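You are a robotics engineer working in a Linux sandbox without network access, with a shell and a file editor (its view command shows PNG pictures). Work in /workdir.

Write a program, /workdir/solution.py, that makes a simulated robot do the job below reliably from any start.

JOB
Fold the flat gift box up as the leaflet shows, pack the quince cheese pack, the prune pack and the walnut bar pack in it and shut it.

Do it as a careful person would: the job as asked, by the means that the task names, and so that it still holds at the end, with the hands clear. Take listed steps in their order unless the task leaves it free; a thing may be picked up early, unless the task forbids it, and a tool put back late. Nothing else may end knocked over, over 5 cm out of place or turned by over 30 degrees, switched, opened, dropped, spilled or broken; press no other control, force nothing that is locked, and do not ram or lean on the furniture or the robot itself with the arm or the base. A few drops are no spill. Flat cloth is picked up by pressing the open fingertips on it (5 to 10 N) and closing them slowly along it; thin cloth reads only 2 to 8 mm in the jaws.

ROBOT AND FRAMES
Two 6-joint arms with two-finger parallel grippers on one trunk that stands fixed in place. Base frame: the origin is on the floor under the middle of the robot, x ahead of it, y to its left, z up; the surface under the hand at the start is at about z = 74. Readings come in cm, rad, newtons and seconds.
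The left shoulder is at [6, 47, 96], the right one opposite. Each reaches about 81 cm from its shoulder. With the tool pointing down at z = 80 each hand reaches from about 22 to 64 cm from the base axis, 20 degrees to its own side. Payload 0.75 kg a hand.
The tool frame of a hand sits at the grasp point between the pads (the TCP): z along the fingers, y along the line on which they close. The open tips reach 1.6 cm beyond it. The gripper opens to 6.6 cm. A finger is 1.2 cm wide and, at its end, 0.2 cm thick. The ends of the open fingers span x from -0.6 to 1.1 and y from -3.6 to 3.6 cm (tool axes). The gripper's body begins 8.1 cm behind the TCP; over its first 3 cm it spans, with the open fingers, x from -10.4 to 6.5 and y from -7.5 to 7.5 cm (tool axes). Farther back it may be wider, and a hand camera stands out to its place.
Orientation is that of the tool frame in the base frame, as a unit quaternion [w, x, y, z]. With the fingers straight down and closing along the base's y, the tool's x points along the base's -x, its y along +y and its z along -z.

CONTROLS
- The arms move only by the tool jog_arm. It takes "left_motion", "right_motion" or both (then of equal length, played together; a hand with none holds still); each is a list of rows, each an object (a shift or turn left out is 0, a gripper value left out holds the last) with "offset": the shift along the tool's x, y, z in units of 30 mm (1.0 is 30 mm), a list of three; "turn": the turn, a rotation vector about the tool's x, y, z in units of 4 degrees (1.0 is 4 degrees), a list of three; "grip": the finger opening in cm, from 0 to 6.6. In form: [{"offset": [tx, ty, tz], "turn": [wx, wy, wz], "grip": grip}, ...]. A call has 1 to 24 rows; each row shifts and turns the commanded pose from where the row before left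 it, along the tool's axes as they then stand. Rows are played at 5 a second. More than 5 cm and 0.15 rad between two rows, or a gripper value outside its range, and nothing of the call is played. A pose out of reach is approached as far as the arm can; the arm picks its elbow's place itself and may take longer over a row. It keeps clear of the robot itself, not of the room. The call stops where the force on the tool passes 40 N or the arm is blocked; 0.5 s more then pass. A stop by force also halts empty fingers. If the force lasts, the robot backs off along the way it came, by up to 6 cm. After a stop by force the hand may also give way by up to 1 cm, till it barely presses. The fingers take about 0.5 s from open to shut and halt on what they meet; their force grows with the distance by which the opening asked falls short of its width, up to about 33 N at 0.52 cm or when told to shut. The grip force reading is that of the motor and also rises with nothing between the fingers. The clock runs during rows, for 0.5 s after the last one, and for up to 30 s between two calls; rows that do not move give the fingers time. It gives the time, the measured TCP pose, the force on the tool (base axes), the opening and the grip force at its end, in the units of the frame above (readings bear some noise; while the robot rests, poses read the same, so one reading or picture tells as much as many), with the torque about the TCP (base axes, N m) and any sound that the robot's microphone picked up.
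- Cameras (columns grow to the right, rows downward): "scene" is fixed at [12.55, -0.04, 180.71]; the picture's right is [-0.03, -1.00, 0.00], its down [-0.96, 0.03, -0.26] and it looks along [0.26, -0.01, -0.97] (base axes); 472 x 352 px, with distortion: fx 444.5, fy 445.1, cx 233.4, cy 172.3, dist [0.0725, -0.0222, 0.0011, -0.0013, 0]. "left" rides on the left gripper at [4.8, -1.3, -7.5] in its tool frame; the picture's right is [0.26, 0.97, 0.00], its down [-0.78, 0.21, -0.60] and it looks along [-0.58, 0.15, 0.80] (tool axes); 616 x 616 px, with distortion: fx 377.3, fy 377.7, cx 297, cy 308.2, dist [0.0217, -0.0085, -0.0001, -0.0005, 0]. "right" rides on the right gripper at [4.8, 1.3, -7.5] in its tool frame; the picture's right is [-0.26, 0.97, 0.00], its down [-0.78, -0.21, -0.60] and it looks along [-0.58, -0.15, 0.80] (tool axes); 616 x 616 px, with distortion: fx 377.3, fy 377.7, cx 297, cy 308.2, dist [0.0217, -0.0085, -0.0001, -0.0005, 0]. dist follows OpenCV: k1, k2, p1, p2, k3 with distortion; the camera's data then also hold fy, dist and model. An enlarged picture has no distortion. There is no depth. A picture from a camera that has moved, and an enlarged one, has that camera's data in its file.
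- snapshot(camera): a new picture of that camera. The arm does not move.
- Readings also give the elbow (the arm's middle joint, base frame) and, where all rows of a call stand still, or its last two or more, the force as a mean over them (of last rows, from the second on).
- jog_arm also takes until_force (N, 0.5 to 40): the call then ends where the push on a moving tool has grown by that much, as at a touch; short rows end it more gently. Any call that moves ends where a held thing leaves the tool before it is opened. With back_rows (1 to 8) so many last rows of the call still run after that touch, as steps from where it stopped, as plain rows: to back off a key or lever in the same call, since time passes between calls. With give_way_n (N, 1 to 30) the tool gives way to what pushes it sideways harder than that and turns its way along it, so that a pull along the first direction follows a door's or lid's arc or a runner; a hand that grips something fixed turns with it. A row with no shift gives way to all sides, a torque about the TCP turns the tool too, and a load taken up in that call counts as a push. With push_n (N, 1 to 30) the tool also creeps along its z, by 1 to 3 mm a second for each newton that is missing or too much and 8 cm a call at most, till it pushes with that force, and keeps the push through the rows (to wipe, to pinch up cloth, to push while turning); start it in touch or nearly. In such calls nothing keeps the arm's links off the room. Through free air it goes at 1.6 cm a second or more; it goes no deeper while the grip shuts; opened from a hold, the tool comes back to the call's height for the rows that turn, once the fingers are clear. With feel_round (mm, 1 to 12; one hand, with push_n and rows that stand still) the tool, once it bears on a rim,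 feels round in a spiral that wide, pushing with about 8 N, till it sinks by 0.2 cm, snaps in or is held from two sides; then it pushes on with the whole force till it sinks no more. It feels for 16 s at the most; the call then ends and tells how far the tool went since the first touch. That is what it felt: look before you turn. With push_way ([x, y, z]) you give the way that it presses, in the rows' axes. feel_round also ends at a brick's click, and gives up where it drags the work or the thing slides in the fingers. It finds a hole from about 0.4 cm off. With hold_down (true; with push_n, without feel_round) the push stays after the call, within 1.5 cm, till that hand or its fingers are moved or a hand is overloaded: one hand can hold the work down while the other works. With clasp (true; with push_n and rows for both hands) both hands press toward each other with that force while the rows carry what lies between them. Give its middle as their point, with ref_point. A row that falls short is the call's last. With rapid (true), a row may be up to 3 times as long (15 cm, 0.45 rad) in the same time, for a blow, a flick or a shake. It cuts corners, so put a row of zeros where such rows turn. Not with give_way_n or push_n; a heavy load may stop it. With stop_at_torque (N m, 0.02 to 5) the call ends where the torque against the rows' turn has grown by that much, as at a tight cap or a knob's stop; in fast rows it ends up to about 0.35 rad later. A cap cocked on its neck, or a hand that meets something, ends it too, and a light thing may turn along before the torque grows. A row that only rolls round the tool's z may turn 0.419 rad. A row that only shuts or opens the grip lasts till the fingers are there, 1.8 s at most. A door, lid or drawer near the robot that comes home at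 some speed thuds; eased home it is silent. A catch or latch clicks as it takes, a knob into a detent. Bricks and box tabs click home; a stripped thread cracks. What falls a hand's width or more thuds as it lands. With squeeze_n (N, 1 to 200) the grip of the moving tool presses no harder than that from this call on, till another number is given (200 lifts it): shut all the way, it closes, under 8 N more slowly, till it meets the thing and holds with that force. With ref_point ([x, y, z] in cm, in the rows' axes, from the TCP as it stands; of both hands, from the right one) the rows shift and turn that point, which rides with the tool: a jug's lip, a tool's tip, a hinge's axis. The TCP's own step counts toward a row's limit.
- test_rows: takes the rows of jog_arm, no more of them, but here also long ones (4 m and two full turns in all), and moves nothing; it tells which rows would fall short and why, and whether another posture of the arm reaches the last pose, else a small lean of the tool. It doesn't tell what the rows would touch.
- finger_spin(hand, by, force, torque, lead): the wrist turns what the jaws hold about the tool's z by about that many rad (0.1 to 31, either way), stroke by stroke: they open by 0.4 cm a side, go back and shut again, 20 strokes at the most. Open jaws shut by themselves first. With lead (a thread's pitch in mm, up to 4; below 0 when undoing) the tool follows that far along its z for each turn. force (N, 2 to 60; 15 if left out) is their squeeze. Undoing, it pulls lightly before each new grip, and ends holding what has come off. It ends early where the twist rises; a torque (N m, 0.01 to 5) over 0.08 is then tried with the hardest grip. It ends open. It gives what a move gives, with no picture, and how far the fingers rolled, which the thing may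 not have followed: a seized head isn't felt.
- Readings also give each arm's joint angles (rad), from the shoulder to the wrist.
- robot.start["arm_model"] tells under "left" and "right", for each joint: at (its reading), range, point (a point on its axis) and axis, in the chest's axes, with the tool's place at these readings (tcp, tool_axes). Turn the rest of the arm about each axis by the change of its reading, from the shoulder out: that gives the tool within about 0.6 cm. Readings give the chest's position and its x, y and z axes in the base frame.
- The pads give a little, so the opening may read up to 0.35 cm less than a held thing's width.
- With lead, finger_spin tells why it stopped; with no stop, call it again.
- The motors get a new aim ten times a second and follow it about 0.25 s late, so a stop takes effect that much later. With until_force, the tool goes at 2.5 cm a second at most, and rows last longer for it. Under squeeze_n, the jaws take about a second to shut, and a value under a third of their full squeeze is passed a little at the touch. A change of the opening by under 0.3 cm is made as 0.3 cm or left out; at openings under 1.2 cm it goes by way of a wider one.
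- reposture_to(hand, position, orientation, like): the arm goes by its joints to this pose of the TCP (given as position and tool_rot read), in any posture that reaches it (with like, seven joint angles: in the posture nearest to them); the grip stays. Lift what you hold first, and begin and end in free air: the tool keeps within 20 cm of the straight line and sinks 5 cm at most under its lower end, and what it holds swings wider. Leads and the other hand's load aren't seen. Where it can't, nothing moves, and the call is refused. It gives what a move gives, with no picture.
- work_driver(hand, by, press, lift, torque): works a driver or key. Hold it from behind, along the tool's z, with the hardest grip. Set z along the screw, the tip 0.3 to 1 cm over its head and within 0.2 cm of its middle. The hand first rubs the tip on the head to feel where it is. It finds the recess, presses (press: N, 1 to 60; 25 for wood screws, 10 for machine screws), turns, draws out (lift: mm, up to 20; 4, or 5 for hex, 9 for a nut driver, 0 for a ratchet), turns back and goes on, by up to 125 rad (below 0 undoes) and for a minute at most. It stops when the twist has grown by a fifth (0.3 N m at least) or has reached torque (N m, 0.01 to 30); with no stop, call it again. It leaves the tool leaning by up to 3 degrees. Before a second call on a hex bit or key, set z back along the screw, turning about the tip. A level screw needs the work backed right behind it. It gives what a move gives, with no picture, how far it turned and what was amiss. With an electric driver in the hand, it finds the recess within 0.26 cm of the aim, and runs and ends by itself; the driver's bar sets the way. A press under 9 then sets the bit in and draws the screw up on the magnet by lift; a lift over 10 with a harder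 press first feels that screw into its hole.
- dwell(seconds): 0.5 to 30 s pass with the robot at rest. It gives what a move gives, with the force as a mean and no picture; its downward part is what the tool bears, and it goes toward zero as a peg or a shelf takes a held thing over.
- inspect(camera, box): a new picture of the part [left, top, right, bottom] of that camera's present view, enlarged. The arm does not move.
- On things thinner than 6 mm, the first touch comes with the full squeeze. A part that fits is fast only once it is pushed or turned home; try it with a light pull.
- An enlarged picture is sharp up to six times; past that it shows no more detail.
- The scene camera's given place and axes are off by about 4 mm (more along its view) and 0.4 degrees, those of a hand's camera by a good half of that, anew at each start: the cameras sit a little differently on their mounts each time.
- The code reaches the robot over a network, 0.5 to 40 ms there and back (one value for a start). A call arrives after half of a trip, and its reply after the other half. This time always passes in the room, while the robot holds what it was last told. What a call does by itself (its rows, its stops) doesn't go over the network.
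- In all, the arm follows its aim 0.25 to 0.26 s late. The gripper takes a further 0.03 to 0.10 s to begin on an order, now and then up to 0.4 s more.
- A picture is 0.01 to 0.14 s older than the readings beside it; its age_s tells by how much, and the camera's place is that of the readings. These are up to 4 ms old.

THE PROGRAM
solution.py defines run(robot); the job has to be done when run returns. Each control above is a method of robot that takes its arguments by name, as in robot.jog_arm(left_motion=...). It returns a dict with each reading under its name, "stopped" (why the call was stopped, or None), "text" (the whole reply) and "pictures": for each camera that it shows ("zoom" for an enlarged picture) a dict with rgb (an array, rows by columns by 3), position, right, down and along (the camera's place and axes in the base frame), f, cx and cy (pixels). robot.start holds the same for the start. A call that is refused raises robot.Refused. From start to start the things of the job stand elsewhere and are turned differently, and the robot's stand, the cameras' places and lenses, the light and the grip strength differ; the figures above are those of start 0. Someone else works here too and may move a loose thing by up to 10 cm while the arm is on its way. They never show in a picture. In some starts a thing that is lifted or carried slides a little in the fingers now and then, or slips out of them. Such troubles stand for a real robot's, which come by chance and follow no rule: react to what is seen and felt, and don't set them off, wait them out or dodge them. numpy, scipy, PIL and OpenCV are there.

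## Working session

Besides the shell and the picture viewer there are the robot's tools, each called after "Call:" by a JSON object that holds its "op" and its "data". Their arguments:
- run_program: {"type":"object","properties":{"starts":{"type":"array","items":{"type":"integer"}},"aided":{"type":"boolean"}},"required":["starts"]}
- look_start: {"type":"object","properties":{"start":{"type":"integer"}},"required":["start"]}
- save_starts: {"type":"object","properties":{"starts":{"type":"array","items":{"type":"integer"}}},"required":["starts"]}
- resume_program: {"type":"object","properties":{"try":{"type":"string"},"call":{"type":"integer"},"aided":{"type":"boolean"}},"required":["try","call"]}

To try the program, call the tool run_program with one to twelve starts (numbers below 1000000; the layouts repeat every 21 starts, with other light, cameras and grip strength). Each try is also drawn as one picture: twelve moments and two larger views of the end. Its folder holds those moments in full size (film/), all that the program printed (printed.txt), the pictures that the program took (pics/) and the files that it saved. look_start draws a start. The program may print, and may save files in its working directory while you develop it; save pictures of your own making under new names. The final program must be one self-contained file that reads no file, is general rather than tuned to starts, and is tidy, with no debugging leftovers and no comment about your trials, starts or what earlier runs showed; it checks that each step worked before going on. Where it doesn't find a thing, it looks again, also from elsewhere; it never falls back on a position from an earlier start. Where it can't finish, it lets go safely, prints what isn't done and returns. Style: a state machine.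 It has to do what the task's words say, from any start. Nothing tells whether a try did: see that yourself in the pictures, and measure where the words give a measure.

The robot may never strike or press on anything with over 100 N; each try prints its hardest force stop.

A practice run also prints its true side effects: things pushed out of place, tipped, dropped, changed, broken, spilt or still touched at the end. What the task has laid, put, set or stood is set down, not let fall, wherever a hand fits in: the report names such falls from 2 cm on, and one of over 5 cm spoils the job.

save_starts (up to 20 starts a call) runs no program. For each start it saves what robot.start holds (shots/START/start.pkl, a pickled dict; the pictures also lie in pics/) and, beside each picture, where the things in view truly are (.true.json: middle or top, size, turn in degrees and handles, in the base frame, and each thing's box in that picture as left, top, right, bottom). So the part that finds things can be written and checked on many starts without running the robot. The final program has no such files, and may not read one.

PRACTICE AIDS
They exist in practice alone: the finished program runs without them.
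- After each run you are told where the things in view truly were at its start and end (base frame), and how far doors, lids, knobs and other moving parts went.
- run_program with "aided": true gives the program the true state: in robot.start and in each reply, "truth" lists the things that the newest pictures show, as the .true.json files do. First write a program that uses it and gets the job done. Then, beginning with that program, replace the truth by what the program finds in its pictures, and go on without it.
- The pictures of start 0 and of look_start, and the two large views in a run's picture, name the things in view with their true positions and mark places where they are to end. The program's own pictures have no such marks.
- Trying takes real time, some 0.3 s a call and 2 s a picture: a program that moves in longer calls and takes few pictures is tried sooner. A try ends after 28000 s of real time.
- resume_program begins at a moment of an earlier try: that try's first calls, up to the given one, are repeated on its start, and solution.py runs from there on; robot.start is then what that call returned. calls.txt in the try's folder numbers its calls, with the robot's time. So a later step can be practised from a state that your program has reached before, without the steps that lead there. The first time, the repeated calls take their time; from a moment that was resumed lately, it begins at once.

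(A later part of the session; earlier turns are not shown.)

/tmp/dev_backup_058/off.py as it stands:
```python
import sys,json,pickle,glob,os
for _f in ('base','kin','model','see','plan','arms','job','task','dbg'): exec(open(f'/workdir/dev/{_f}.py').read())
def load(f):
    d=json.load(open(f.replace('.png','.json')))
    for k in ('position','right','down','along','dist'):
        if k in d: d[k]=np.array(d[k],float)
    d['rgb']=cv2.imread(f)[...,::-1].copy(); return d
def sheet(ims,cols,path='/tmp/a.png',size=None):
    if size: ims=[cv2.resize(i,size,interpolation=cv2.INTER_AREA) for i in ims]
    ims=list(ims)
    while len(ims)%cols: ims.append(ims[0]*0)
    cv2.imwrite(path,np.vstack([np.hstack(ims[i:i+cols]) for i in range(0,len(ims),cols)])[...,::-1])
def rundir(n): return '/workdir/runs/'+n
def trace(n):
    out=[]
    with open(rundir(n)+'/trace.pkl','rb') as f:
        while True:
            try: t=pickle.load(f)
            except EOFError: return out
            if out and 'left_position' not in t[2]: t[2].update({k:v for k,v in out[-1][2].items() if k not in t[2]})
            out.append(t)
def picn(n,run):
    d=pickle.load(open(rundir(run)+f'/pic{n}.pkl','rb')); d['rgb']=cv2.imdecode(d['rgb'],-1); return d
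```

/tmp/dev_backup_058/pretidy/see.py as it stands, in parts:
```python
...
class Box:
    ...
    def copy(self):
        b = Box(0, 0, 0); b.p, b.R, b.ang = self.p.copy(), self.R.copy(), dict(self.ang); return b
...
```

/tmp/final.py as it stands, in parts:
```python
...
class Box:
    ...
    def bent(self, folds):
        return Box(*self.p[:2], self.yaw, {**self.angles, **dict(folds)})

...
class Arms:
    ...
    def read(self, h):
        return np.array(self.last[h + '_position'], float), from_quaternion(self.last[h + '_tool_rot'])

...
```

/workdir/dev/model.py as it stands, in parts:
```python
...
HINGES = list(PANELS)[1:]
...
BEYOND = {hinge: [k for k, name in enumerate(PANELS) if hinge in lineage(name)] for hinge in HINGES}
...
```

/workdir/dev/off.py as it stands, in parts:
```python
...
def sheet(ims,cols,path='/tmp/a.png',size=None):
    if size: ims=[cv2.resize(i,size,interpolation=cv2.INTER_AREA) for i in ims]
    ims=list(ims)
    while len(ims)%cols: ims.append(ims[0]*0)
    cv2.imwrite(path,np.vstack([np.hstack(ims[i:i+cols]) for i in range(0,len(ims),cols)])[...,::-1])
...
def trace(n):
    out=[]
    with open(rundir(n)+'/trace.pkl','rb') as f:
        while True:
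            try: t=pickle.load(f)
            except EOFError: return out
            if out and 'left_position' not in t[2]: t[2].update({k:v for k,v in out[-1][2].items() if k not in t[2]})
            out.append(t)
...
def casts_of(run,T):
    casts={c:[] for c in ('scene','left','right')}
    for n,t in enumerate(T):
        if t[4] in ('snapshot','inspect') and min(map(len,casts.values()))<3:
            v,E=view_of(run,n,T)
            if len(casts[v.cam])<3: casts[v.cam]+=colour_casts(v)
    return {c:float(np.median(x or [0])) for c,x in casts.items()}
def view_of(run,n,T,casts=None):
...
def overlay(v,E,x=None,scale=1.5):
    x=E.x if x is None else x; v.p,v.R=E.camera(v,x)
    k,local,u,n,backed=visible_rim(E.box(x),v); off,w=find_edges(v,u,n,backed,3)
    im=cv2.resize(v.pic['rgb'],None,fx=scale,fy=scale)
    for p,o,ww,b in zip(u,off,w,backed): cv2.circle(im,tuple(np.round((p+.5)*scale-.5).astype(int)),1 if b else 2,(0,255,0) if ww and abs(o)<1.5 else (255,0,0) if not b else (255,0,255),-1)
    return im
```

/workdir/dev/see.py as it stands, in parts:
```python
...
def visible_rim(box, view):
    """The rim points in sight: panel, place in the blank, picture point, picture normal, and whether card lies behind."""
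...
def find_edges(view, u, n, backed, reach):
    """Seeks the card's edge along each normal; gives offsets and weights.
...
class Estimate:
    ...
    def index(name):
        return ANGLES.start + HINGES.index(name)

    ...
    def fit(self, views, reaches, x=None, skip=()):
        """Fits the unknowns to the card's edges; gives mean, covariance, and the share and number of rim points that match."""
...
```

```bash
cd /workdir/dev && cat job.py
```

```text
# ---------------------------------------------------------------- looking

class Eyes(Arms):
    """Takes pictures and keeps the estimate of the box up to date."""

    def __init__(self, robot):
        super().__init__(robot)
        self.packs, self.casts, self.whole = {}, {cam: [] for cam in ('scene', *HANDS)}, None

    def angle(self, name):
        return self.est.x[self.est.index(name)]

    def corners(self):
        return np.vstack(self.est.box().outlines())

    def view(self, cam, region=None):
        if region is None:
            pic = self.call('snapshot', camera=cam)['pictures'][cam]
        else:
            pic = self.call('inspect', camera=cam, box=[int(v) for v in region])['pictures']['zoom']
        view = View(pic, cam) if cam == 'scene' else View(pic, cam, self.read_joints(cam), self.read(cam))
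        arms = [self.balls(h)[:FINGERS] if h == cam else silhouette(h, self.posture(h), self.opening(h)) for h in HANDS]
        view.screens = np.vstack(arms) + [0, 0, 0, 0.2]
        self.est.admit(view)
        if len(self.casts[cam]) < 3:
            self.casts[cam] += colour_casts(view)
        view.balance(np.median(self.casts[cam] or [0.0]))
        view.screens = np.vstack([view.screens] + [pack.balls() for pack in self.packs.values()])
        return view

    def overhead(self, points):
        """An enlarged scene picture of these points."""
        whole = self.est.admit(self.whole)
        u, size = whole.project(points), np.array([whole.w, whole.h])
        half = size * np.clip(np.max((np.ptp(u, axis=0) + 24) / size), 0.17, 1) / 2
        middle = np.clip((u.min(0) + u.max(0)) / 2, half, size - half)
        return self.view('scene', np.r_[middle - half, middle + half])

    def look(self, *views, **seek):
        """Updates the estimate from views or hands, seeking some folds between two angles; gives the share that matches."""
        views, best = [self.view(view) if view in HANDS else view for view in views], None
        for slack, reaches in ((0.08, (20, 12, 8, 5, 4, 3)), (0.7, (60, 40, 25, 15, 8, 5, 3))):
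            est = copy.deepcopy(self.est)
            est.loosen(slack, 2 * slack)
            x = est.fit(views, reaches, skip=[k for name in seek for k in BEYOND[name]])[0] if seek else est.x
            for name, angle in est.scan(views, x, seek).items():
                est.expect(4, **{name: angle})
                x[est.index(name)] = angle
            est.x, est.C, share, good = est.fit(views, (8, 5, 4, 3) if seek else reaches, x)
            if best is None or good > 1.2 * best[1] + 5:
                best = share, good, est
            if share > 0.6:
                break
        share, good, est = best
        if share > 0.25:
            self.est = est
        self.seen('+'.join(w.cam[0] for w in views) + ('*' if slack > .5 else ''), share, good)
        return share

    def confirm(self, h, **seek):
        """Looks from a hand before it touches the box; a plan is void once the box has gone elsewhere."""
        before = self.est.box().p
        share = self.look(h, **seek)
        if share < 0.3:
            share = self.look(self.overhead(self.corners()))
        if share < 0.3 or np.linalg.norm(self.est.box().p - before) > 2.5:
            raise Setback('the box is not where it was')

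    def find(self, turns):
        """Seeks the box on the whole table."""
        self.whole = self.view('scene')
        place, score = find_box(self.whole, self.est.box(), turns)
        log('   find', f1(place, 2), round(float(score), 2))
        if score < 0.25:
            raise Setback('the box is not in sight')
        for i, sd in enumerate((1.5, 1.5, 0.04)):
            self.est.reset(i, place[i], sd)


# ---------------------------------------------------------------- holding and placing the box

class Handler(Eyes):
    """Chooses ways for the hands, holds the box, and slides it to where they have room."""

    def __init__(self, robot):
        super().__init__(robot)
        self.holding, self.done, self.tries = {}, set(), 0

    def place(self, point, z, y, grip, at=(0, 0, TIP), force=(0, 0, 0)):
        """The aim that puts the tool's point `at` on a point of the box's frame, whose heights count from the table."""
        box = self.est.box()
        R = box.R @ tool(z, y)
        return Aim(box.p - UP * CARD / 2 + box.R @ point - R @ at, R, grip, box.R @ force, at)

    def against(self, name, angles, point, z, y, grip, finger=0, depth=0.0, push=0.0, clear=0.0):
        """The aim at which a finger (0: both) touches a panel's outer face, reaching by a depth past a point of it."""
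        Rp, tp = panel_frames({**self.est.box().angles, **angles})[name]
        R, at = tool(z, y), np.array([0, finger * grip / 2, TIP])
        tip = Rp @ [*point, 0] + tp + depth * R[:, 2]
        edges = (tip + (finger_edges(grip, (finger,) if finger else (1, -1)) - at) @ R.T - tp) @ Rp
        over = edges[inside(PANELS[name][3], edges[:, 0], edges[:, 1]), 2]
        tip = tip - Rp[:, 2] * (max(over, default=0) + CARD / 2 + clear)
        return self.place(tip + UP * CARD / 2, z, y, grip, at, Rp[:, 2] * push)

    def pinch(self, name, angles, point, inward, flip, grip):
        """The aim whose fingertips lie on both faces of a panel at this point of the blank, pointing along `inward`."""
        Rp, tp = panel_frames({**self.est.box().angles, **angles})[name]
        return self.place(Rp @ [*point, 0][:3] + tp + UP * CARD / 2, Rp @ [*inward, 0], flip * Rp[:, 2], grip).amid(angles)

    def presses(self, h, spots, leans=(25, 35, 15, 45)):
        """Aims for pressing on spots of the card with both fingertips, the handier ones first."""
        box = self.est.box()
        shoulder = (MIRROR[h] @ SHOULDER - box.p) @ box.R
        for lean, swing, spot in itertools.product(leans, (0, 30, -30, 60, -60), spots):
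            toward = rot(UP, swing) @ unit([*(shoulder[:2] - spot), 0])
            grip = 2.5 if abs(spot[1]) < 9 and self.angle('near_be') > 45 else 5.0
            yield self.place([*spot, CARD + 0.6 * polar(lean)[1]], leaning(toward, lean), np.cross(toward, UP), grip)

    def beside(self, h, spots, box, moves):
        """The presses on these spots, each with its room after each move of the box and with the balls that it fills."""
        for press in self.presses(h, spots):
            room, filled = swept(h, [press, press.moved(UP * 6)], self.room, box, moves)
            yield np.minimum(room, box_gap(shanks(filled), box) + 0.3), filled, press

    def rank(self, h, options, way, spots, enough, folds, moves):
        """For each move of the box: the room of the first option that has enough, that option, and the other hand's press."""
        box, presses = self.est.box().bent(folds), {}
        best, picks = np.full(len(moves[0]), -9.0), [(None, None)] * len(moves[0])
        for option in options:
            room, balls = swept(h, way(*option), self.room, box, moves)
            room = np.minimum(room, enough)
            if spots is not None and (room > best).any():
                where = tuple(spots(*option))
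                presses[where] = presses.get(where) or list(self.beside(OTHER[h], where, box, moves))
                choices = ((np.minimum(own, gap(balls, filled) - 0.3), press) for own, filled, press in presses[where])
            else:
                choices = [(room, None)]
            for left, press in choices:
                both = np.minimum(room, left)
                for i in np.flatnonzero(both > best):
                    best[i], picks[i] = both[i], (option, press)
                if (best >= room).all():
                    break
            if (best >= enough).all():
                break
        return best, picks

    def choose(self, h, options, way, enough=1.0, least=-1.0):
        """The first option whose way has enough room, else the best one; None if even that has too little."""
        (room,), ((option, _),) = self.rank(h, options, way, None, enough, {}, STAY)
        return option if room > least else None

    def handiest(self, h, options, way):
        option = self.choose(h, options, way)
        if option is None:
            raise Setback('the box is out of reach')
        return option

    def visit(self, h, aims, enough=1.0):
        """Takes a hand to the first of these aims that has room; False if none has."""
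        option = self.choose(h, [(a,) for a in aims], lambda a: [a], enough, least=0.5)
        if option is not None:
            self.travel(h, *option)
        return option is not None

    def standing(self, moves, footing):
        """How well the box stands after each move; at the points `footing`, a fingertip must not land on the table's edge."""
        room = self.room.standing(moved_by(moves, self.corners()))
        if footing is not None:
            points = [self.est.box().point('base', *point) for point in footing]
            inland = moved_by(moves, points)[:, :, 0] - self.room.near_edge
            room = np.minimum(room, np.maximum(inland.min(1) - 0.2, -inland.max(1) - 0.9))
        return room

    def best_place(self, wish, h, options, way, spots, footing, folds):
        """The place for the box that leaves the hands most room and is near the wish, and that room."""
        here, places = self.est.x[PLACE].copy(), np.vstack([[*wish, 0], self.room.places()])
        turns = np.array([Rz(yaw) for yaw in places[:, 2]])
        moves = turns, places * [1, 1, 0] - turns @ [*wish, 0]
        self.est.x[PLACE] = places[0]
        rooms = np.minimum(self.rank(h, options, way, spots, 1.8, folds, moves)[0], self.standing(moves, footing))
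        self.est.x[PLACE] = here
        best = 1 + np.argmax((rooms - 0.05 * np.linalg.norm((places - places[0]) * [1, 0.7, 15], axis=1))[1:])
        return places[best], rooms[best]

    def arrange(self, wish, h, options, way, spots=None, footing=None, folds=()):
        """Chooses an option and a press; where the hands have too little room, first slides the box to a better place."""
        place, most = None, None
        for attempt in range(5):
            (room,), (pick,) = self.rank(h, options, way, spots, 1.3, folds, STAY)
            room = min(room, self.standing(STAY, footing)[0], self.est.box().p[1] - self.room.least_y + 2.5)
            log('   choose', h, round(room, 1), pick[0])
            if room >= 0.9:
                return pick
            if place is None:
                place, most = self.best_place(wish, h, options, way, spots, footing, folds)
                log('   place', f1(place, 2), round(most, 1))
            if room > max(-0.3, min(0.9, most - 0.4) - 0.2 * attempt):
                return pick
            if most < -0.3:
                break
            if 'front' in self.done:
                self.carry_box(place)
            else:
                self.drag_box(place)
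        raise Setback('the hands have no room')

    def bear(self, h, press, force):
        """Lowers a hand onto its aim until it presses about this hard, going by how the force's reading grows."""
        self.go({h: [press.moved(UP * 1.2)]}, step=2)
        idle, sent = self.last[h + '_force'][2], (force - 5) / 2
        for _ in range(4):
            self.go({h: [press.moved(0, force=-sent * UP)]})
            lack = force + idle - self.last[h + '_force'][2]
            self.show(f'bear {force} sent {sent:.0f} idle {idle:.0f}', h)
            if lack < 2:
                break
            sent += min(lack / 2 + 1, 5)
        self.holding[h] = self.aim[h]
        if self.miss(h)[2] > 1.1:
            raise Setback('the pressing fingers did not get down')

    def hold(self, h, press, force):
        """Holds the box down."""
        before = self.est.box().p
        self.travel(h, press.moved(UP * 6))
        self.confirm(h)
        self.bear(h, press.moved(self.est.box().p - before), force)

    def braced(self, h, force, line):
        """The holding aim of the other hand, set against a push of this one along a line of the box."""
        a, line = self.holding[OTHER[h]], self.est.box().R @ line
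        return a.moved(0, force=a.force - 0.4 * (force @ line) * line)

    def shut(self, h, a):
        """Shuts the fingers on one layer of card."""
        self.play({h: [a.moved(0, 0.0)] * 3})
        if not 0.03 < self.opening(h) < 0.6:
            raise Setback('the card is not between the fingers')

    def clamp(self, carry, h='right'):
        """Takes the box by its double wall; gives the aims that `carry` makes of the grasp."""
        def grasp(slant, flip):
            return self.pinch('front', {}, (0, -10.8, 0.33), polar(slant)[::-1], flip, 4.5)

        if h in self.holding and self.holding[h].grip == 0:
            return carry(self.holding[h])
        self.let_go(h)
        options = itertools.product((10, 25, 0, -15), (1, -1))
        option = self.handiest(h, options, lambda *o: [grasp(*o)] + carry(grasp(*o))[3::4])
        self.travel(h, grasp(*option).backed(6.5))
        self.confirm(h)
        self.go({h: [grasp(*option)]}, step=1.5)
        self.settle(h)
        self.play({h: [grasp(*option).moved(0, 0.0, -2 * UP)] * 3})
        self.show('clamp', h)
        self.holding[h] = self.aim[h]
        if not 0.5 < self.opening(h) < 1.3:
            raise Setback('the double wall is not between the fingers')
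        return carry(self.aim[h])

    def let_go(self, h):
        if self.holding.pop(h, None) is None:
            return
        a = self.aim[h]
        if a.grip == 0:
            loose = a.moved(0, 4.0)
            self.go({h: [loose, loose, loose.backed(6.5)]}, step=2)
        else:
            self.go({h: [a.moved(0, force=np.maximum(a.force, 0) * UP), a.moved(UP * 6)]}, step=2)

    def withdraw(self):
        """Takes both hands out of the scene camera's view, the working one first."""
        for h in sorted(HANDS, key=lambda h: h in self.holding):
            self.let_go(h)
            if np.linalg.norm(self.aim[h].p - self.home(h).p) > 1:
                self.travel(h, self.home(h))

    def survey(self, **seek):
        """Looks at the whole box from above; where it is not found in its place, seeks it on the whole table."""
        self.withdraw()
        before = copy.deepcopy(self.est)
        share = self.look(self.overhead(self.corners()), **seek)
        if share < 0.5:
            first, self.est = self.est, before
            self.find(range(-40, 41, 2))
            if self.look(self.overhead(self.corners()), **seek) < share:
                self.est = first

    def tipped(self, a, tilts):
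        """The aims of a hand that holds the box and tips it about its front foot."""
        box = self.est.box()
        pivot, turns = box.p + box.R @ FRONT_FOOT, [rot(box.R @ X, tilt) for tilt in tilts]
        return [Aim(pivot + turn @ (a.p - pivot), turn @ a.R, a.grip, a.force).amid({'tilt': tilt})
                for turn, tilt in zip(turns, tilts)]

    def slid(self, a, place, n=21):
        """The aims of a hand that takes the box along to a place."""
< truncated lines 299-819 >
... self.show('upright', h)
        self.go({h: [aim(flip, 90, a, push=1.0) for a in np.linspace(30, 68, 16)]})
        self.settle(h, 0.3)
        self.show('lower', h)
        self.est.loosen(0.5, 1.5)
        self.est.expect(3, back=88, lid=68)

    def tuck(self, flip, lid, flap, force=0.0, deeper=0.0):
        """One fingertip on the flap and the other on the lid, astride the crease between them."""
        folds, (c, s) = {'back': 89, 'lid': lid, 'flap': flap}, polar(55)
        frames, z, y = panel_frames(folds), np.array([0, c, -s]), np.array([0, s, c])
        (Rl, _), (Rf, tf) = frames['lid'], frames['flap']
        reach = (3.0 * y @ -Rl[:, 2] + CARD / 2 * (Rf[:, 2] @ Rl[:, 2] - 1)) / (Rf[:, 1] @ Rl[:, 2])
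        point = Rf @ [0, 31.3 + reach, -CARD / 2] + tf + 3.0 * y + UP * CARD / 2 + Y * deeper
        return self.place(point, z, flip * y, 3.0, (0, flip * 1.5, TIP), force * z).amid(folds)

    def lid_press(self, flip, lid, pitch=85, grip=5.0, force=0.0):
        """The rear fingertip on the lid, near its front edge."""
        (Rl, tl), (c, s) = panel_frames({'back': 89, 'lid': lid})['lid'], polar(pitch)
        point = Rl @ [0, 28.9, -CARD / 2] + tl + UP * CARD / 2
        return self.place(point, [0, c, -s], [0, flip * s, flip * c], grip, (0, flip * grip / 2, TIP), -force * UP)

    def tuck_flap(self, h='right'):
        """Takes the lid over from the other hand, which then backs the box; tucks the flap in and presses the lid home."""
        def backing(clear):
            return self.against('back', {'back': 90}, (0, 13.0), leaning(Y, 30), side * X, 6.6, clear=clear)

        g = OTHER[h]
        side = 1 if self.aim[g].R[:, 1] @ self.est.box().R[:, 0] > 0 else -1
        (flip,) = self.handiest(h, FLIPS, lambda f: [self.tuck(f, 68, 66), self.tuck(f, 84, 95), self.lid_press(f, 91)])
        self.travel(h, self.tuck(flip, self.angle('lid'), self.angle('flap')).backed(6))
        self.look(h)
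        start = self.angle('lid'), self.angle('flap')
        self.go({h: [self.tuck(flip, *start).backed(0.3)]}, step=1.5)
        self.settle(h)
        self.show('astride', 'both')
        self.go({g: [self.aim[g].moved(UP * 2), backing(2.0).moved(UP * 5), backing(1.2)]})
        self.settle(g)
        self.go({g: [backing(-0.3)]})
        self.show('behind', 'both')
        steps = np.linspace(0, 1, 10)
        sinking = [(71 + 8 * t, 104 - 2 * t) for t in steps[::2]] + [(79 + 5 * t, 102 - 8 * t) for t in steps[::2]]
        for deeper in (0, 0.5, 1.0):
            self.go({h: [self.tuck(flip, *stage, deeper) for stage in np.linspace((*start, 0), (71, 104, 2), 10)]})
            self.settle(h)
            self.show('tucked', 'both')
            self.go({h: [self.tuck(flip, lid, flap, 2, deeper) for lid, flap in sinking]})
            self.show('lowered', 'both')
            if self.miss(h)[2] < 1.0:
                break
            start = 73, 94
        self.play({h: [self.lid_press(flip, 84 + 2 * t, 55 + 30 * t, 3.0 + 0.4 * round(5 * t), 2) for t in steps]})
        self.show('pivoted', 'both')
        self.go({h: [self.lid_press(flip, 91, force=6)]}, step=0.5)
        self.show('pressed', 'both')
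        self.dwell(10)
        eased = self.lid_press(flip, 90)
        self.go({h: [eased, eased.moved(UP * 6)], g: [backing(1.5), backing(2.0).moved(UP * 6)]})
        self.show('off', 'both')
        self.est.loosen(0.3, 1)
        self.est.expect(2, back=88, lid=91, flap=88, far_wing=92, near_wing=92, far=89, near=89, far_be=89, near_be=89)
        self.survey()

    def flush(self, h='right'):
        """Whether the box keeps within the outline of a shut one, seen from above and from its side."""
        views = [self.overhead(Pack('box', *self.est.x[PLACE], TABLE, SHUT_SIZE).corners(5))]
        if self.visit(h, [self.place([-d, -4, 16], -UP, Y, 6.6) for d in (11, 8, 5)]):
            views.append(self.view(h))
            self.withdraw()
        self.look(*views)
        strays = [stray_card(self.est.admit(view), self.est.box(), self.room.open_top()) for view in views]
        log('   stray', strays)
        return max(strays) < 10


# ---------------------------------------------------------------- packing

CLEAR_Y, OPEN_TABLE = -23.0, np.array([38.0, -28.0, TABLE])
LOOKOUTS = [(36, -34), (50, -24), (34, -16)]
BERTHS = {'quince': (3.3, 3.5, 90), 'prune': (-3.4, 2.9, 90), 'walnut': (2.8, -4.0, 0)}


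def least_turn(angle):
    """The smallest turn that does to a pack what this one does."""
    return (angle + math.pi / 2) % math.pi - math.pi / 2


def grasp(pack, style, grip, lift=0.0):
    """The aim astride a pack; by its style the hand may lean along the pack, roll a little about it, and be flipped."""
    (lean, roll, flip), along = style, Rz(pack.yaw) @ X
    R = rot(along, roll) @ tool(leaning(along, lean), flip * np.cross(UP, along))
    middle = pack.p + UP * (pack.size[2] - 0.9 + 0.4 * abs(polar(lean)[1]) + 2.4 * abs(polar(roll)[1]) + lift)
    return Aim(middle - R[:, 2] * 0.8, R, grip)


def open_grasp(pack, style, lift=0.0):
    return grasp(pack, style, min(6.6, pack.size[1] + (2.0 if pack.p[2] == TABLE else 1.3)), lift)


class Packer(Handler):
    """Finds the packs and moves them."""

    def floor(self, place):
        """The height on which a pack lies at this place."""
        box = self.est.box()
        return TABLE + CARD * (np.abs((np.r_[place, 0] - box.p) @ box.R)[:2] < 8.6).all()

    def sight(self, name, view, near=None):
        """Seeks a pack in a view, and notes it if it fits fairly; gives the pack and how well it fits."""
        def allowed(P):
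            close = True if near is None else np.linalg.norm(P[:, :2] - near.p[:2], axis=1) < 17
            return (P[:, 0] > self.room.near_edge - 2) & (P[:, 0] < 68) & (np.abs(P[:, 1]) < 60) & close

        pack, fit = find_pack(view, name, self.floor, allowed)
        self.seen_pack(name, view, pack, fit)
        if fit > FAIR_FIT:
            self.packs[name] = pack
        return pack, fit

    def searches(self, spots, h='right'):
        """Views of these spots of the table: enlarged scene pictures first, then pictures from a hand."""
        for spot in spots:
            yield self.overhead(np.r_[spot, TABLE] + CUBE * [18, 18, 2])
        for spot in spots:
            outward = unit((np.r_[spot, 0] - MIRROR[h] @ SHOULDER) * [1, 1, 0])
            aims = [Aim(np.r_[spot, TABLE + 20] - outward * d, tool(leaning(-outward, lean), np.cross(UP, outward)), 6.6)
                    for d, lean in ((6, 0), (12, 15), (20, 30))]
            if self.visit(h, aims):
                yield self.view(h)

    def locate(self, name):
        """Finds a pack anew, with both hands out of the way; looks from more places until it shows clearly."""
        self.withdraw()
        self.packs.pop(name, None)
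        self.whole = self.view('scene')
        (rough, _), best = self.sight(name, self.whole), (None, FAIR_FIT)
        for view in self.searches(([] if rough is None else [rough.p[:2]]) + [self.est.box().p[:2], *LOOKOUTS]):
            best = max(best, self.sight(name, view), key=lambda found: found[1])
            if best[1] > CLEAR_FIT:
                break
        if best[0] is None:
            raise Setback(f'the {name} pack is not in sight')
        self.packs[name] = best[0]

    def transfer(self, pack, goal, style, half_turns):
        """The aims that carry a pack to its goal, no higher than other packs and the box demand, and the pack as it ends."""
        box, aims, (lean, roll, flip) = self.est.box(), [], style
        shift, turn = goal.p - pack.p, least_turn(goal.yaw - pack.yaw) + half_turns * math.pi
        for t in np.linspace(0, 1, 2 + int(max(np.linalg.norm(shift) / 2, abs(turn) / 0.13))):
            there = Pack(pack.name, *(pack.p + t * shift)[:2], pack.yaw + t * turn, TABLE, pack.size)
            from_box = np.linalg.norm(np.maximum(np.abs((there.p - box.p) @ box.R)[:2] - 9.3, 0))
            lift = np.clip(14.5 - from_box, 3.6, 7.6) if self.angle('far') > 45 else 3.6
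            aims.append(grasp(there, (lean, roll * (1 - t), flip), 0.0, lift))
        return aims, Pack(pack.name, *goal.p[:2], pack.yaw + turn, goal.p[2], pack.size)

    def handling(self, pack, goal, h):
        """The style of grasp, and the half turns, with which a pack can be carried to a goal; None if there is none."""
        def way(style, half_turns):
            aims, end = self.transfer(pack, goal, style, half_turns)
            ends = [aims[-1], grasp(end, (style[0], 0, style[2]), 6.0)]
            return [grasp(pack, style, 6.6, 9), grasp(pack, style, 6.6)] + aims[::3] + ends

        styles = itertools.product(range(-36, 37, 12), range(-16, 17, 8), (1, -1))
        styles = sorted(styles, key=lambda style: abs(style[0]) + 2.6 * abs(style[1]))
        return self.choose(h, itertools.product(styles, (0, 1, -1)), way, enough=1.2, least=-0.3)

    def approach(self, name, style, wary, h):
        """Brings the open hand down over a pack; False if the pack is seen to lie elsewhere by now."""
        known = self.packs[name]
        hover = open_grasp(known, style, 9)
        self.travel(h, hover.moved(hover.R[:, 0] * 2))
        pack, fit = self.sight(name, self.view(h), known)
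        if fit <= FAIR_FIT:
            self.locate(name)
        if fit <= FAIR_FIT or np.linalg.norm(pack.p - known.p) > 2.5:
            return False
        pack.yaw = known.yaw + least_turn(pack.yaw - known.yaw)
        self.go({h: [open_grasp(pack, style, 3)]})
        self.settle(h, 0.25)
        close, _ = self.sight(name, self.view(h), pack)
        self.packs[name] = pack
        if wary and (close is None or np.linalg.norm(close.p - pack.p) > 1.0):
            self.go({h: [open_grasp(pack, style, 9)]})
            self.locate(name)
            return False
        return True

    def pick(self, name, style, h):
        pack = self.packs[name]
        self.go({h: [open_grasp(pack, style)]}, step=1.5)
        self.play({h: [grasp(pack, style, 0.0)] * 6}, squeeze_n=15)
        self.show('grasp', h)
        if abs(self.opening(h) - pack.size[1] + 0.1) > 0.45 + abs(style[1]) / 50:
            raise Setback(f'the {name} pack is not between the fingers')
        self.carrying = True
        return self.packs.pop(name)

    def set_down(self, goal, style, h):
        self.settle(h, 0.25)
        self.go({h: [grasp(goal, style, 0.0, 0.5), grasp(goal, style, 0.0).moved(0, force=-2 * UP)]}, step=1)
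        self.show('down', h)
        self.carrying = False
        loose = grasp(goal, style, goal.size[1] + 0.9)
        self.play({h: [loose] * 3}, squeeze_n=200)
        self.go({h: [loose.moved(UP * 5), grasp(goal, style, 6.6, 9)]})

    def rake(self, name):
        """Slides a pack that no grasp reaches toward the open table, under pressing fingertips."""
        pack, box = self.packs[name], self.est.box()
        others = [other for other in self.packs.values() if other is not pack]

        def free(shift):
            there = Pack(name, *(pack.p + shift)[:2], pack.yaw, TABLE, pack.size)
            return (self.room.on_table(there.p[None] - 2 * X)
                    and box_gap(there.balls(), box) > min(0.3, box_gap(pack.balls(), box) - 0.2)
                    and not any(other.covers(there.corners(), 0.3).any() for other in others))

        def way(shift, lean, heading, flip):
            toward = np.array([*polar(heading), 0])
            R = tool(leaning(toward, lean), flip * np.cross(toward, UP))
            press = Aim(pack.p + UP * (pack.size[2] + 0.6 * polar(lean)[1]) - R[:, 2] * TIP, R, 2.0)
            return [press.moved(UP * 6), press, press.moved(shift)]

        shifts = [d * np.array([*polar(a), 0]) for a in range(0, 360, 30) for d in (5, 9)]
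        shifts = sorted((s for s in shifts if free(s) and free(s / 2)), key=lambda s: np.linalg.norm(pack.p + s - OPEN_TABLE))
        for shift, h in itertools.product(shifts[:6], ('right', 'left')):
            option = self.choose(h, itertools.product([shift], (15, 30, 45), range(0, 360, 30), (1, -1)), way, least=0.3)
            if option is not None:
                log('   rake', h, option)
                above, press, _ = way(*option)
                self.travel(h, above)
                self.bear(h, press, 5)
                self.wipe({h: [self.aim[h].moved(shift * t, force=self.aim[h].force) for t in np.linspace(0, 1, 13)]}, 5)
                return
        raise Setback(f'the {name} pack is out of reach')

    def move_pack(self, name, goal_of, h='right'):
        """Carries a pack to the goal that a function gives, and looks where it has come to lie."""
        for attempt in range(6):
            option = self.handling(self.packs[name], goal_of(), h)
            log('   pack', name, option)
            if option is None:
                self.rake(name)
                self.locate(name)
            elif self.approach(name, option[0], attempt < 3, h):
                break
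        else:
            raise Setback(f'the {name} pack is out of reach')
        aims, goal = self.transfer(self.pick(name, option[0], h), goal_of(), *option)
        style = option[0][0], 0, option[0][2]
        self.go({h: aims}, turn=8)
        if goal.p[2] > TABLE:
            self.packs[name] = Pack(name, *goal.p[:2], goal.yaw, TABLE + 7.6)
            self.look(h)
            del self.packs[name]
            aims, goal = self.transfer(goal, goal_of(), style, 0)
        self.go({h: [aims[-1], grasp(goal, style, 0.0, 3)]})
        self.set_down(goal, style, h)
        if self.sight(name, self.view(h), goal)[1] <= CLEAR_FIT:
            self.locate(name)

    def berth(self, name):
        """A pack's place in the box."""
        (x, y, turn), box = BERTHS[name], self.est.box()
        return Pack(name, *box.point('base', x, y)[:2], box.yaw + math.radians(turn), TABLE + CARD)

    def parking(self, name):
        """The nearest free place for a pack that is clear of where the box is folded."""
        pack = self.packs[name]
        others = [other for other in self.packs.values() if other is not pack]
        places = itertools.product(range(29, 55), range(-46, -26), (pack.yaw, 0.0, math.pi / 2))
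        spots = [Pack(name, *place, TABLE, pack.size) for place in places]
        spots.sort(key=lambda spot: np.linalg.norm(spot.p - pack.p) + 2 * (spot.yaw != pack.yaw))
        for margin, spot in itertools.product((1.5, 0.3), spots):
            if (spot.corners()[:, 1].max() < CLEAR_Y - 1.5 and self.room.on_table(spot.corners(1))
                    and self.room.leaflet_gap(spot.balls()) > 6 and not any(spot.crowds(other, margin) for other in others)):
                return spot
        raise Setback('there is no free place on the table')

    def packed(self, name):
        """Whether a pack lies flat inside the box's walls."""
        pack, box = self.packs[name], self.est.box()
        return pack.size[2] < 3 and (np.abs((pack.corners() - box.p) @ box.R)[:, :2] < [8.1, 8.6]).all()
```

```bash
cd /workdir/dev && cat task.py; ls ../runs/060_start45 | head -80 | tr '\n' ' '
```

```text
# ---------------------------------------------------------------- the state machine

SIDES, WINGS = ('far', 'near'), ('far_wing', 'near_wing')
EARS = ('far_fe', 'far_be', 'near_fe', 'near_be')
RESTS = [(30, 40, 102), (24, 45, 104), (28, 20, 110), (20, 22, 104), (18, 45, 110)]


class Task(Folder, Packer):
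    """The states: each does a step, checks it and names the next state; a step that fails raises Setback."""

    def orient(self):
        """Rests each arm where it hides least of the table, and finds the blank, the leaflet and the table's edge."""
        view = View(self.robot.start['pictures']['scene'], 'scene')
        work = np.array([[x, y, TABLE + 2] for x in range(23, 54, 2) for y in range(-44, 38, 2)])

        def hidden(h, rest):
            view.screens = silhouette(h, ik(h, np.array(rest, float), DOWN), 6.6)
            return round(view.screened(work).mean(), 2)

        for h in HANDS:
            self.rests[h] = min([(x, y * SIDE[h], z) for x, y, z in RESTS], key=functools.partial(hidden, h))
            self.reposture(h)
        self.find(range(-90, 91, 2))
        self.room.foot, score = find_leaflet(self.whole)
        self.room.top, edge = find_table(self.whole)
        self.room.near_edge = max(edge, PLATE_EDGE)
        log('   room', self.rests, f1(self.room.foot, 0), round(float(score), 2), edge)
        if score < 0.4:
            raise Setback('the leaflet is not in sight')
        self.look(self.overhead(self.corners()))
        return 'calibrate'

    def calibrate(self):
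        """Looks at the blank from several postures of each arm, which tells how their readings err."""
        shift = (self.est.box().p - [34, 5, 0]) * [1, 1, 0]
        for h, s in SIDE.items():
            for p, z, yaw in (([33, 4 + 8 * s, 93], [0, -0.2 * s, -1], -70), ([34, 4 + 6 * s, 88], [0.3, -0.7 * s, -1], 20),
                              ([36, 4 + 3 * s, 90], [-0.2, -0.5 * s, -1], -170)):
                aims = [Aim(p + t * shift, tool(z, rot(UP, s * yaw) @ Y), 6.6) for t in (1, 0.75, 0.5, 0.25, 0)]
                if self.visit(h, aims, enough=2.0):
                    self.look(h)
            self.travel(h, self.home(h))
        self.survey()
        return 'clear'

    def clear(self):
        """Moves aside the packs that lie where the box is to be folded."""
        for name in PACKS:
            self.locate(name)
        for name in sorted(PACKS, key=lambda name: self.packs[name].p[1]):
            if self.packs[name].corners()[:, 1].max() > CLEAR_Y:
                spot = self.parking(name)
                self.move_pack(name, lambda: spot)
        self.withdraw()
        return 'sides'

    def next_fold(self, names):
        """Of the folds not yet done, the one for which the box stands best."""
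        handy = 'near' if self.est.box().p[0] > 37 else 'far'
        undone = [name for name in names if name not in self.done]
        return min(undone, key=lambda name: not name.startswith(handy), default=None)

    def accept(self, name, least):
        """Counts a fold as done if it was seen to keep at least this angle."""
        if self.angle(name) < least:
            raise Setback(f'the fold "{name}" has sprung back')
        self.done.add(name)

    def sides(self):
        name = self.next_fold(SIDES)
        if name is None:
            return 'ears'
        self.fold_side(name)
        self.accept(name, 76)
        return 'sides'

    def ears(self):
        name = self.next_fold(EARS)
        if name is None:
            return 'front_up'
        self.fold_ear(name)
        self.accept(name, 65)
        return 'ears'

    def front_up(self):
        if self.angle('front') < 25:
            self.raise_front()
        if self.angle('front') < 25:
            raise Setback('the front wall has sprung back')
        return 'front_top'

    def front_top(self):
        self.crease_top()
        return 'front_roll'

    def front_roll(self):
        if not self.clicks:
            self.roll_front()
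        if not self.clicks:
            self.survey(front=(21, 90))
        if self.clicks or self.angle('front') > 84:
            self.est.expect(2, front=90, far=89, near=89, far_fe=90, near_fe=90, top=79, inner=101)
            self.seat_tabs()
            self.survey()
        if not self.clicks or self.angle('front') < 85:
            self.clicks = 0
            self.est.expect(4, top=52, inner=60)
            raise Setback('the tabs have not clicked')
        self.done.add('front')
        self.room.least_y = -6.0
        return 'back_up'

    def back_up(self):
        if self.tries % 2:
            for name in ('far_be', 'near_be'):
                self.fold_ear(name)
        self.raise_back()
        self.accept('back', 24)
        return 'wings_in'

    def wings_in(self):
        for name in WINGS:
            if self.angle(name) < 40:
                self.fold_wing(name)
                if self.angle(name) < 40:
                    raise Setback('a wing has sprung back')
                return 'wings_in'
        return 'flap_in'

    def flap_in(self):
        if self.angle('flap') < 50:
            self.fold_flap()
        self.accept('flap', 50)
        return 'wings_upright'

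    def wings_upright(self):
        name = self.next_fold(WINGS)
        if name is None:
            return 'lid_up'
        self.crease_wing(name)
        self.accept(name, 82)
        return 'wings_upright'

    def lid_up(self):
        self.stand_lid()
        self.accept('back', 28)
        self.seat_tabs()
        return 'pack'

    def pack(self):
        name = next((name for name in PACKS if name not in self.done), None)
        if name is None:
            return 'shut_lid'
        self.locate(name)
        self.move_pack(name, lambda: self.berth(name))
        if not self.packed(name):
            raise Setback(f'the {name} pack does not lie flat in the box')
        self.done.add(name)
        return 'pack'

    def shut_lid(self):
        self.survey()
        self.lower_lid()
        self.tuck_flap()
        if not self.flush():
            raise Setback('the lid does not lie flush')
        return 'finished'

    def unsure(self, state):
        """The folds that a failed step may have left at any angle, with the angles between which to seek them."""
        name = self.next_fold({'sides': SIDES, 'ears': EARS, 'wings_in': WINGS, 'wings_upright': WINGS}.get(state, ()))
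        if state == 'ears' and name:
            return {PANELS[name][0]: (66, 102), name: (-42, 102)}
        if state == 'wings_in':
            return {name: (0, 90) for name in WINGS}
        if name:
            return {name: (0, 105)}
        return {'front_up': {'front': (0, 90)},
                'front_top': {'front': (0, 90), 'top': (0, 60)},
                'front_roll': {'front': (21, 90)},
                'back_up': {'back': (0, 60), 'lid': (-6, 30)},
                'flap_in': {'back': (0, 60), 'flap': (0, 90)},
                'lid_up': {'back': (0, 70), 'lid': (-6, 45)},
                'shut_lid': {'back': (30, 90), 'lid': (6, 92)}}.get(state, {})

    def free(self, h):
        """Takes a hand off whatever it touches; a pack that it carries is set down first."""
        a = Aim(*self.pose(h), self.opening(h))
        if self.carrying and h == 'right' and a.grip > 1.5:
            self.carrying = False
            a = a.moved(UP * (self.floor(a.p[:2]) + TIP + 0.4 - a.p[2]))
            self.go({h: [a]}, step=1)
        if h in self.holding:
            self.go({h: [self.holding[h]]})
            self.let_go(h)
        elif a.p[2] < TABLE + 6 or box_gap(self.balls(h), self.est.box()) < 4:
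            a = a.moved(0, min(6.6, a.grip + 1.5 * (a.grip > 0.05)))
            back = a.backed(5)
            self.go({h: [a, a, back.moved(UP * max(0, 2 + a.p[2] - back.p[2]))]}, squeeze_n=200)

    def let_everything_go(self):
        for h in sorted(HANDS, key=lambda h: h in self.holding):
            for _ in range(2):
                try:
                    self.free(h)
                    break
                except Setback:
                    self.holding.pop(h, None)
        self.carrying, self.est.tilt = False, 0.0

    def recover(self, state):
        """Clears the hands after a setback and looks how the box has been left."""
        self.let_everything_go()
        if state != 'orient':
            self.withdraw()
            for h in HANDS:
                self.reposture(h)
            self.est.loosen(0.7, 2)
            self.survey(**self.unsure(state))

    def work(self, state='orient'):
        setbacks, troubled = 0, False
        while state != 'finished':
            try:
                if troubled:
                    self.recover(state)
                self.mark(state)
                state, troubled, self.tries = getattr(self, state)(), False, 0
            except (Setback, ArithmeticError, ValueError) as setback:
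                if not isinstance(setback, Setback): log(__import__('traceback').format_exc()[-900:])
                log('SETBACK', state, self.n, setback)
                setbacks, troubled, self.tries = setbacks + 1, True, self.tries + 1
                if self.tries > 6 or setbacks > 24:
                    self.let_everything_go()
                    print(f'Not done: the step "{state}" and all after it, since {setback}.')
                    return
        print('The box is folded, packed and shut.')
calls.txt ck_calibrate4.pkl ck_clear22.pkl ck_sides54.pkl ck_sides78.pkl film film.png log.txt pic104.pkl pic106.pkl pic11.pkl pic118.pkl pic120.pkl pic125.pkl pic135.pkl pic137.pkl pic142.pkl pic144.pkl pic15.pkl pic156.pkl pic157.pkl pic158.pkl pic160.pkl pic166.pkl pic167.pkl pic169.pkl pic17.pkl pic182.pkl pic183.pkl pic184.pkl pic186.pkl pic19.pkl pic191.pkl pic192.pkl pic194.pkl pic206.pkl pic207.pkl pic208.pkl pic210.pkl pic217.pkl pic218.pkl pic219.pkl pic22.pkl pic221.pkl pic226.pkl pic227.pkl pic229.pkl pic23.pkl pic24.pkl pic241.pkl pic243.pkl pic25.pkl pic250.pkl pic252.pkl pic259.pkl pic26.pkl pic261.pkl pic269.pkl pic27.pkl pic271.pkl pic272.pkl pic276.pkl pic277.pkl pic279.pkl pic28.pkl pic291.pkl pic293.pkl pic3.pkl pic30.pkl pic301.pkl pic303.pkl pic304.pkl pic309.pkl pic310.pkl pic312.pkl pic33.pkl pic4.pkl pic41.pkl pic43.pkl pic45.pkl 
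```

```bash
cd /workdir/dev && cat > /tmp/v.py <<'E'
from off import *
run='060_start45'; T=trace(run); casts=casts_of(run,T); print(casts)
ims=[]
for n in (156,158,182):
    v,E=view_of(run,n,T,casts)
    x=E.x.copy(); 
    ims.append(cv2.resize(v.pic['rgb'],(640,480)))
    x2=E.fit([v],(20,12,8,5,4,3),skip=BEYOND['far'])[0]
    x2[E.index('far')]=43
    ims.append(cv2.resize(overlay(v,E,x2),(640,480)))
    sc=[]
    for a in range(0,70,3):
        box=E.box(x2).bent({'far':a}); k,_,u,nn,b=visible_rim(box,v); m=np.isin(k,BEYOND['far'])
        off,w=find_edges(v,u[m],nn[m],b[m],7); sc.append(round((w*np.exp(-(off/4.5)**2)-.15*(1-.6*b[m])).sum()))
    print(n,sc,{h:round(x2[E.index(h)]) for h in HINGES})
sheet(ims,2)
E
python3 -c "exec(open('/tmp/v.py').read())"
```

```text
{'scene': -0.07325533151626584, 'left': -0.09062174081802365, 'right': 0.05842953801155093}
156 [26, 27, 26, 25, 25, 25, 26, 27, 26, 25, 25, 23, 21, 17, 15, 11, 8, 5, 2, -1, -2, -3, -5, -5] {'far': 43, 'near': 92, 'far_fe': 0, 'near_fe': -12, 'far_be': 0, 'near_be': -11, 'front': 0, 'top': 0, 'inner': 0, 'back': 0, 'lid': 0, 'far_wing': 0, 'near_wing': 0, 'flap': 0}
158 [22, 24, 24, 23, 24, 24, 25, 25, 24, 23, 24, 20, 19, 16, 13, 10, 8, 5, 2, 0, -2, -2, -4, -5] {'far': 43, 'near': 92, 'far_fe': 0, 'near_fe': -13, 'far_be': 0, 'near_be': -12, 'front': 0, 'top': 0, 'inner': 0, 'back': 0, 'lid': 0, 'far_wing': 0, 'near_wing': 0, 'flap': 0}
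182 [17, 16, 16, 16, 16, 16, 16, 16, 15, 15, 15, 16, 14, 15, 13, 11, 8, 4, 2, -1, -5, -7, -7, -7] {'far': 43, 'near': 92, 'far_fe': 0, 'near_fe': -14, 'far_be': 0, 'near_be': -12, 'front': 0, 'top': 0, 'inner': 0, 'back': 0, 'lid': 0, 'far_wing': 0, 'near_wing': 0, 'flap': 0}
```

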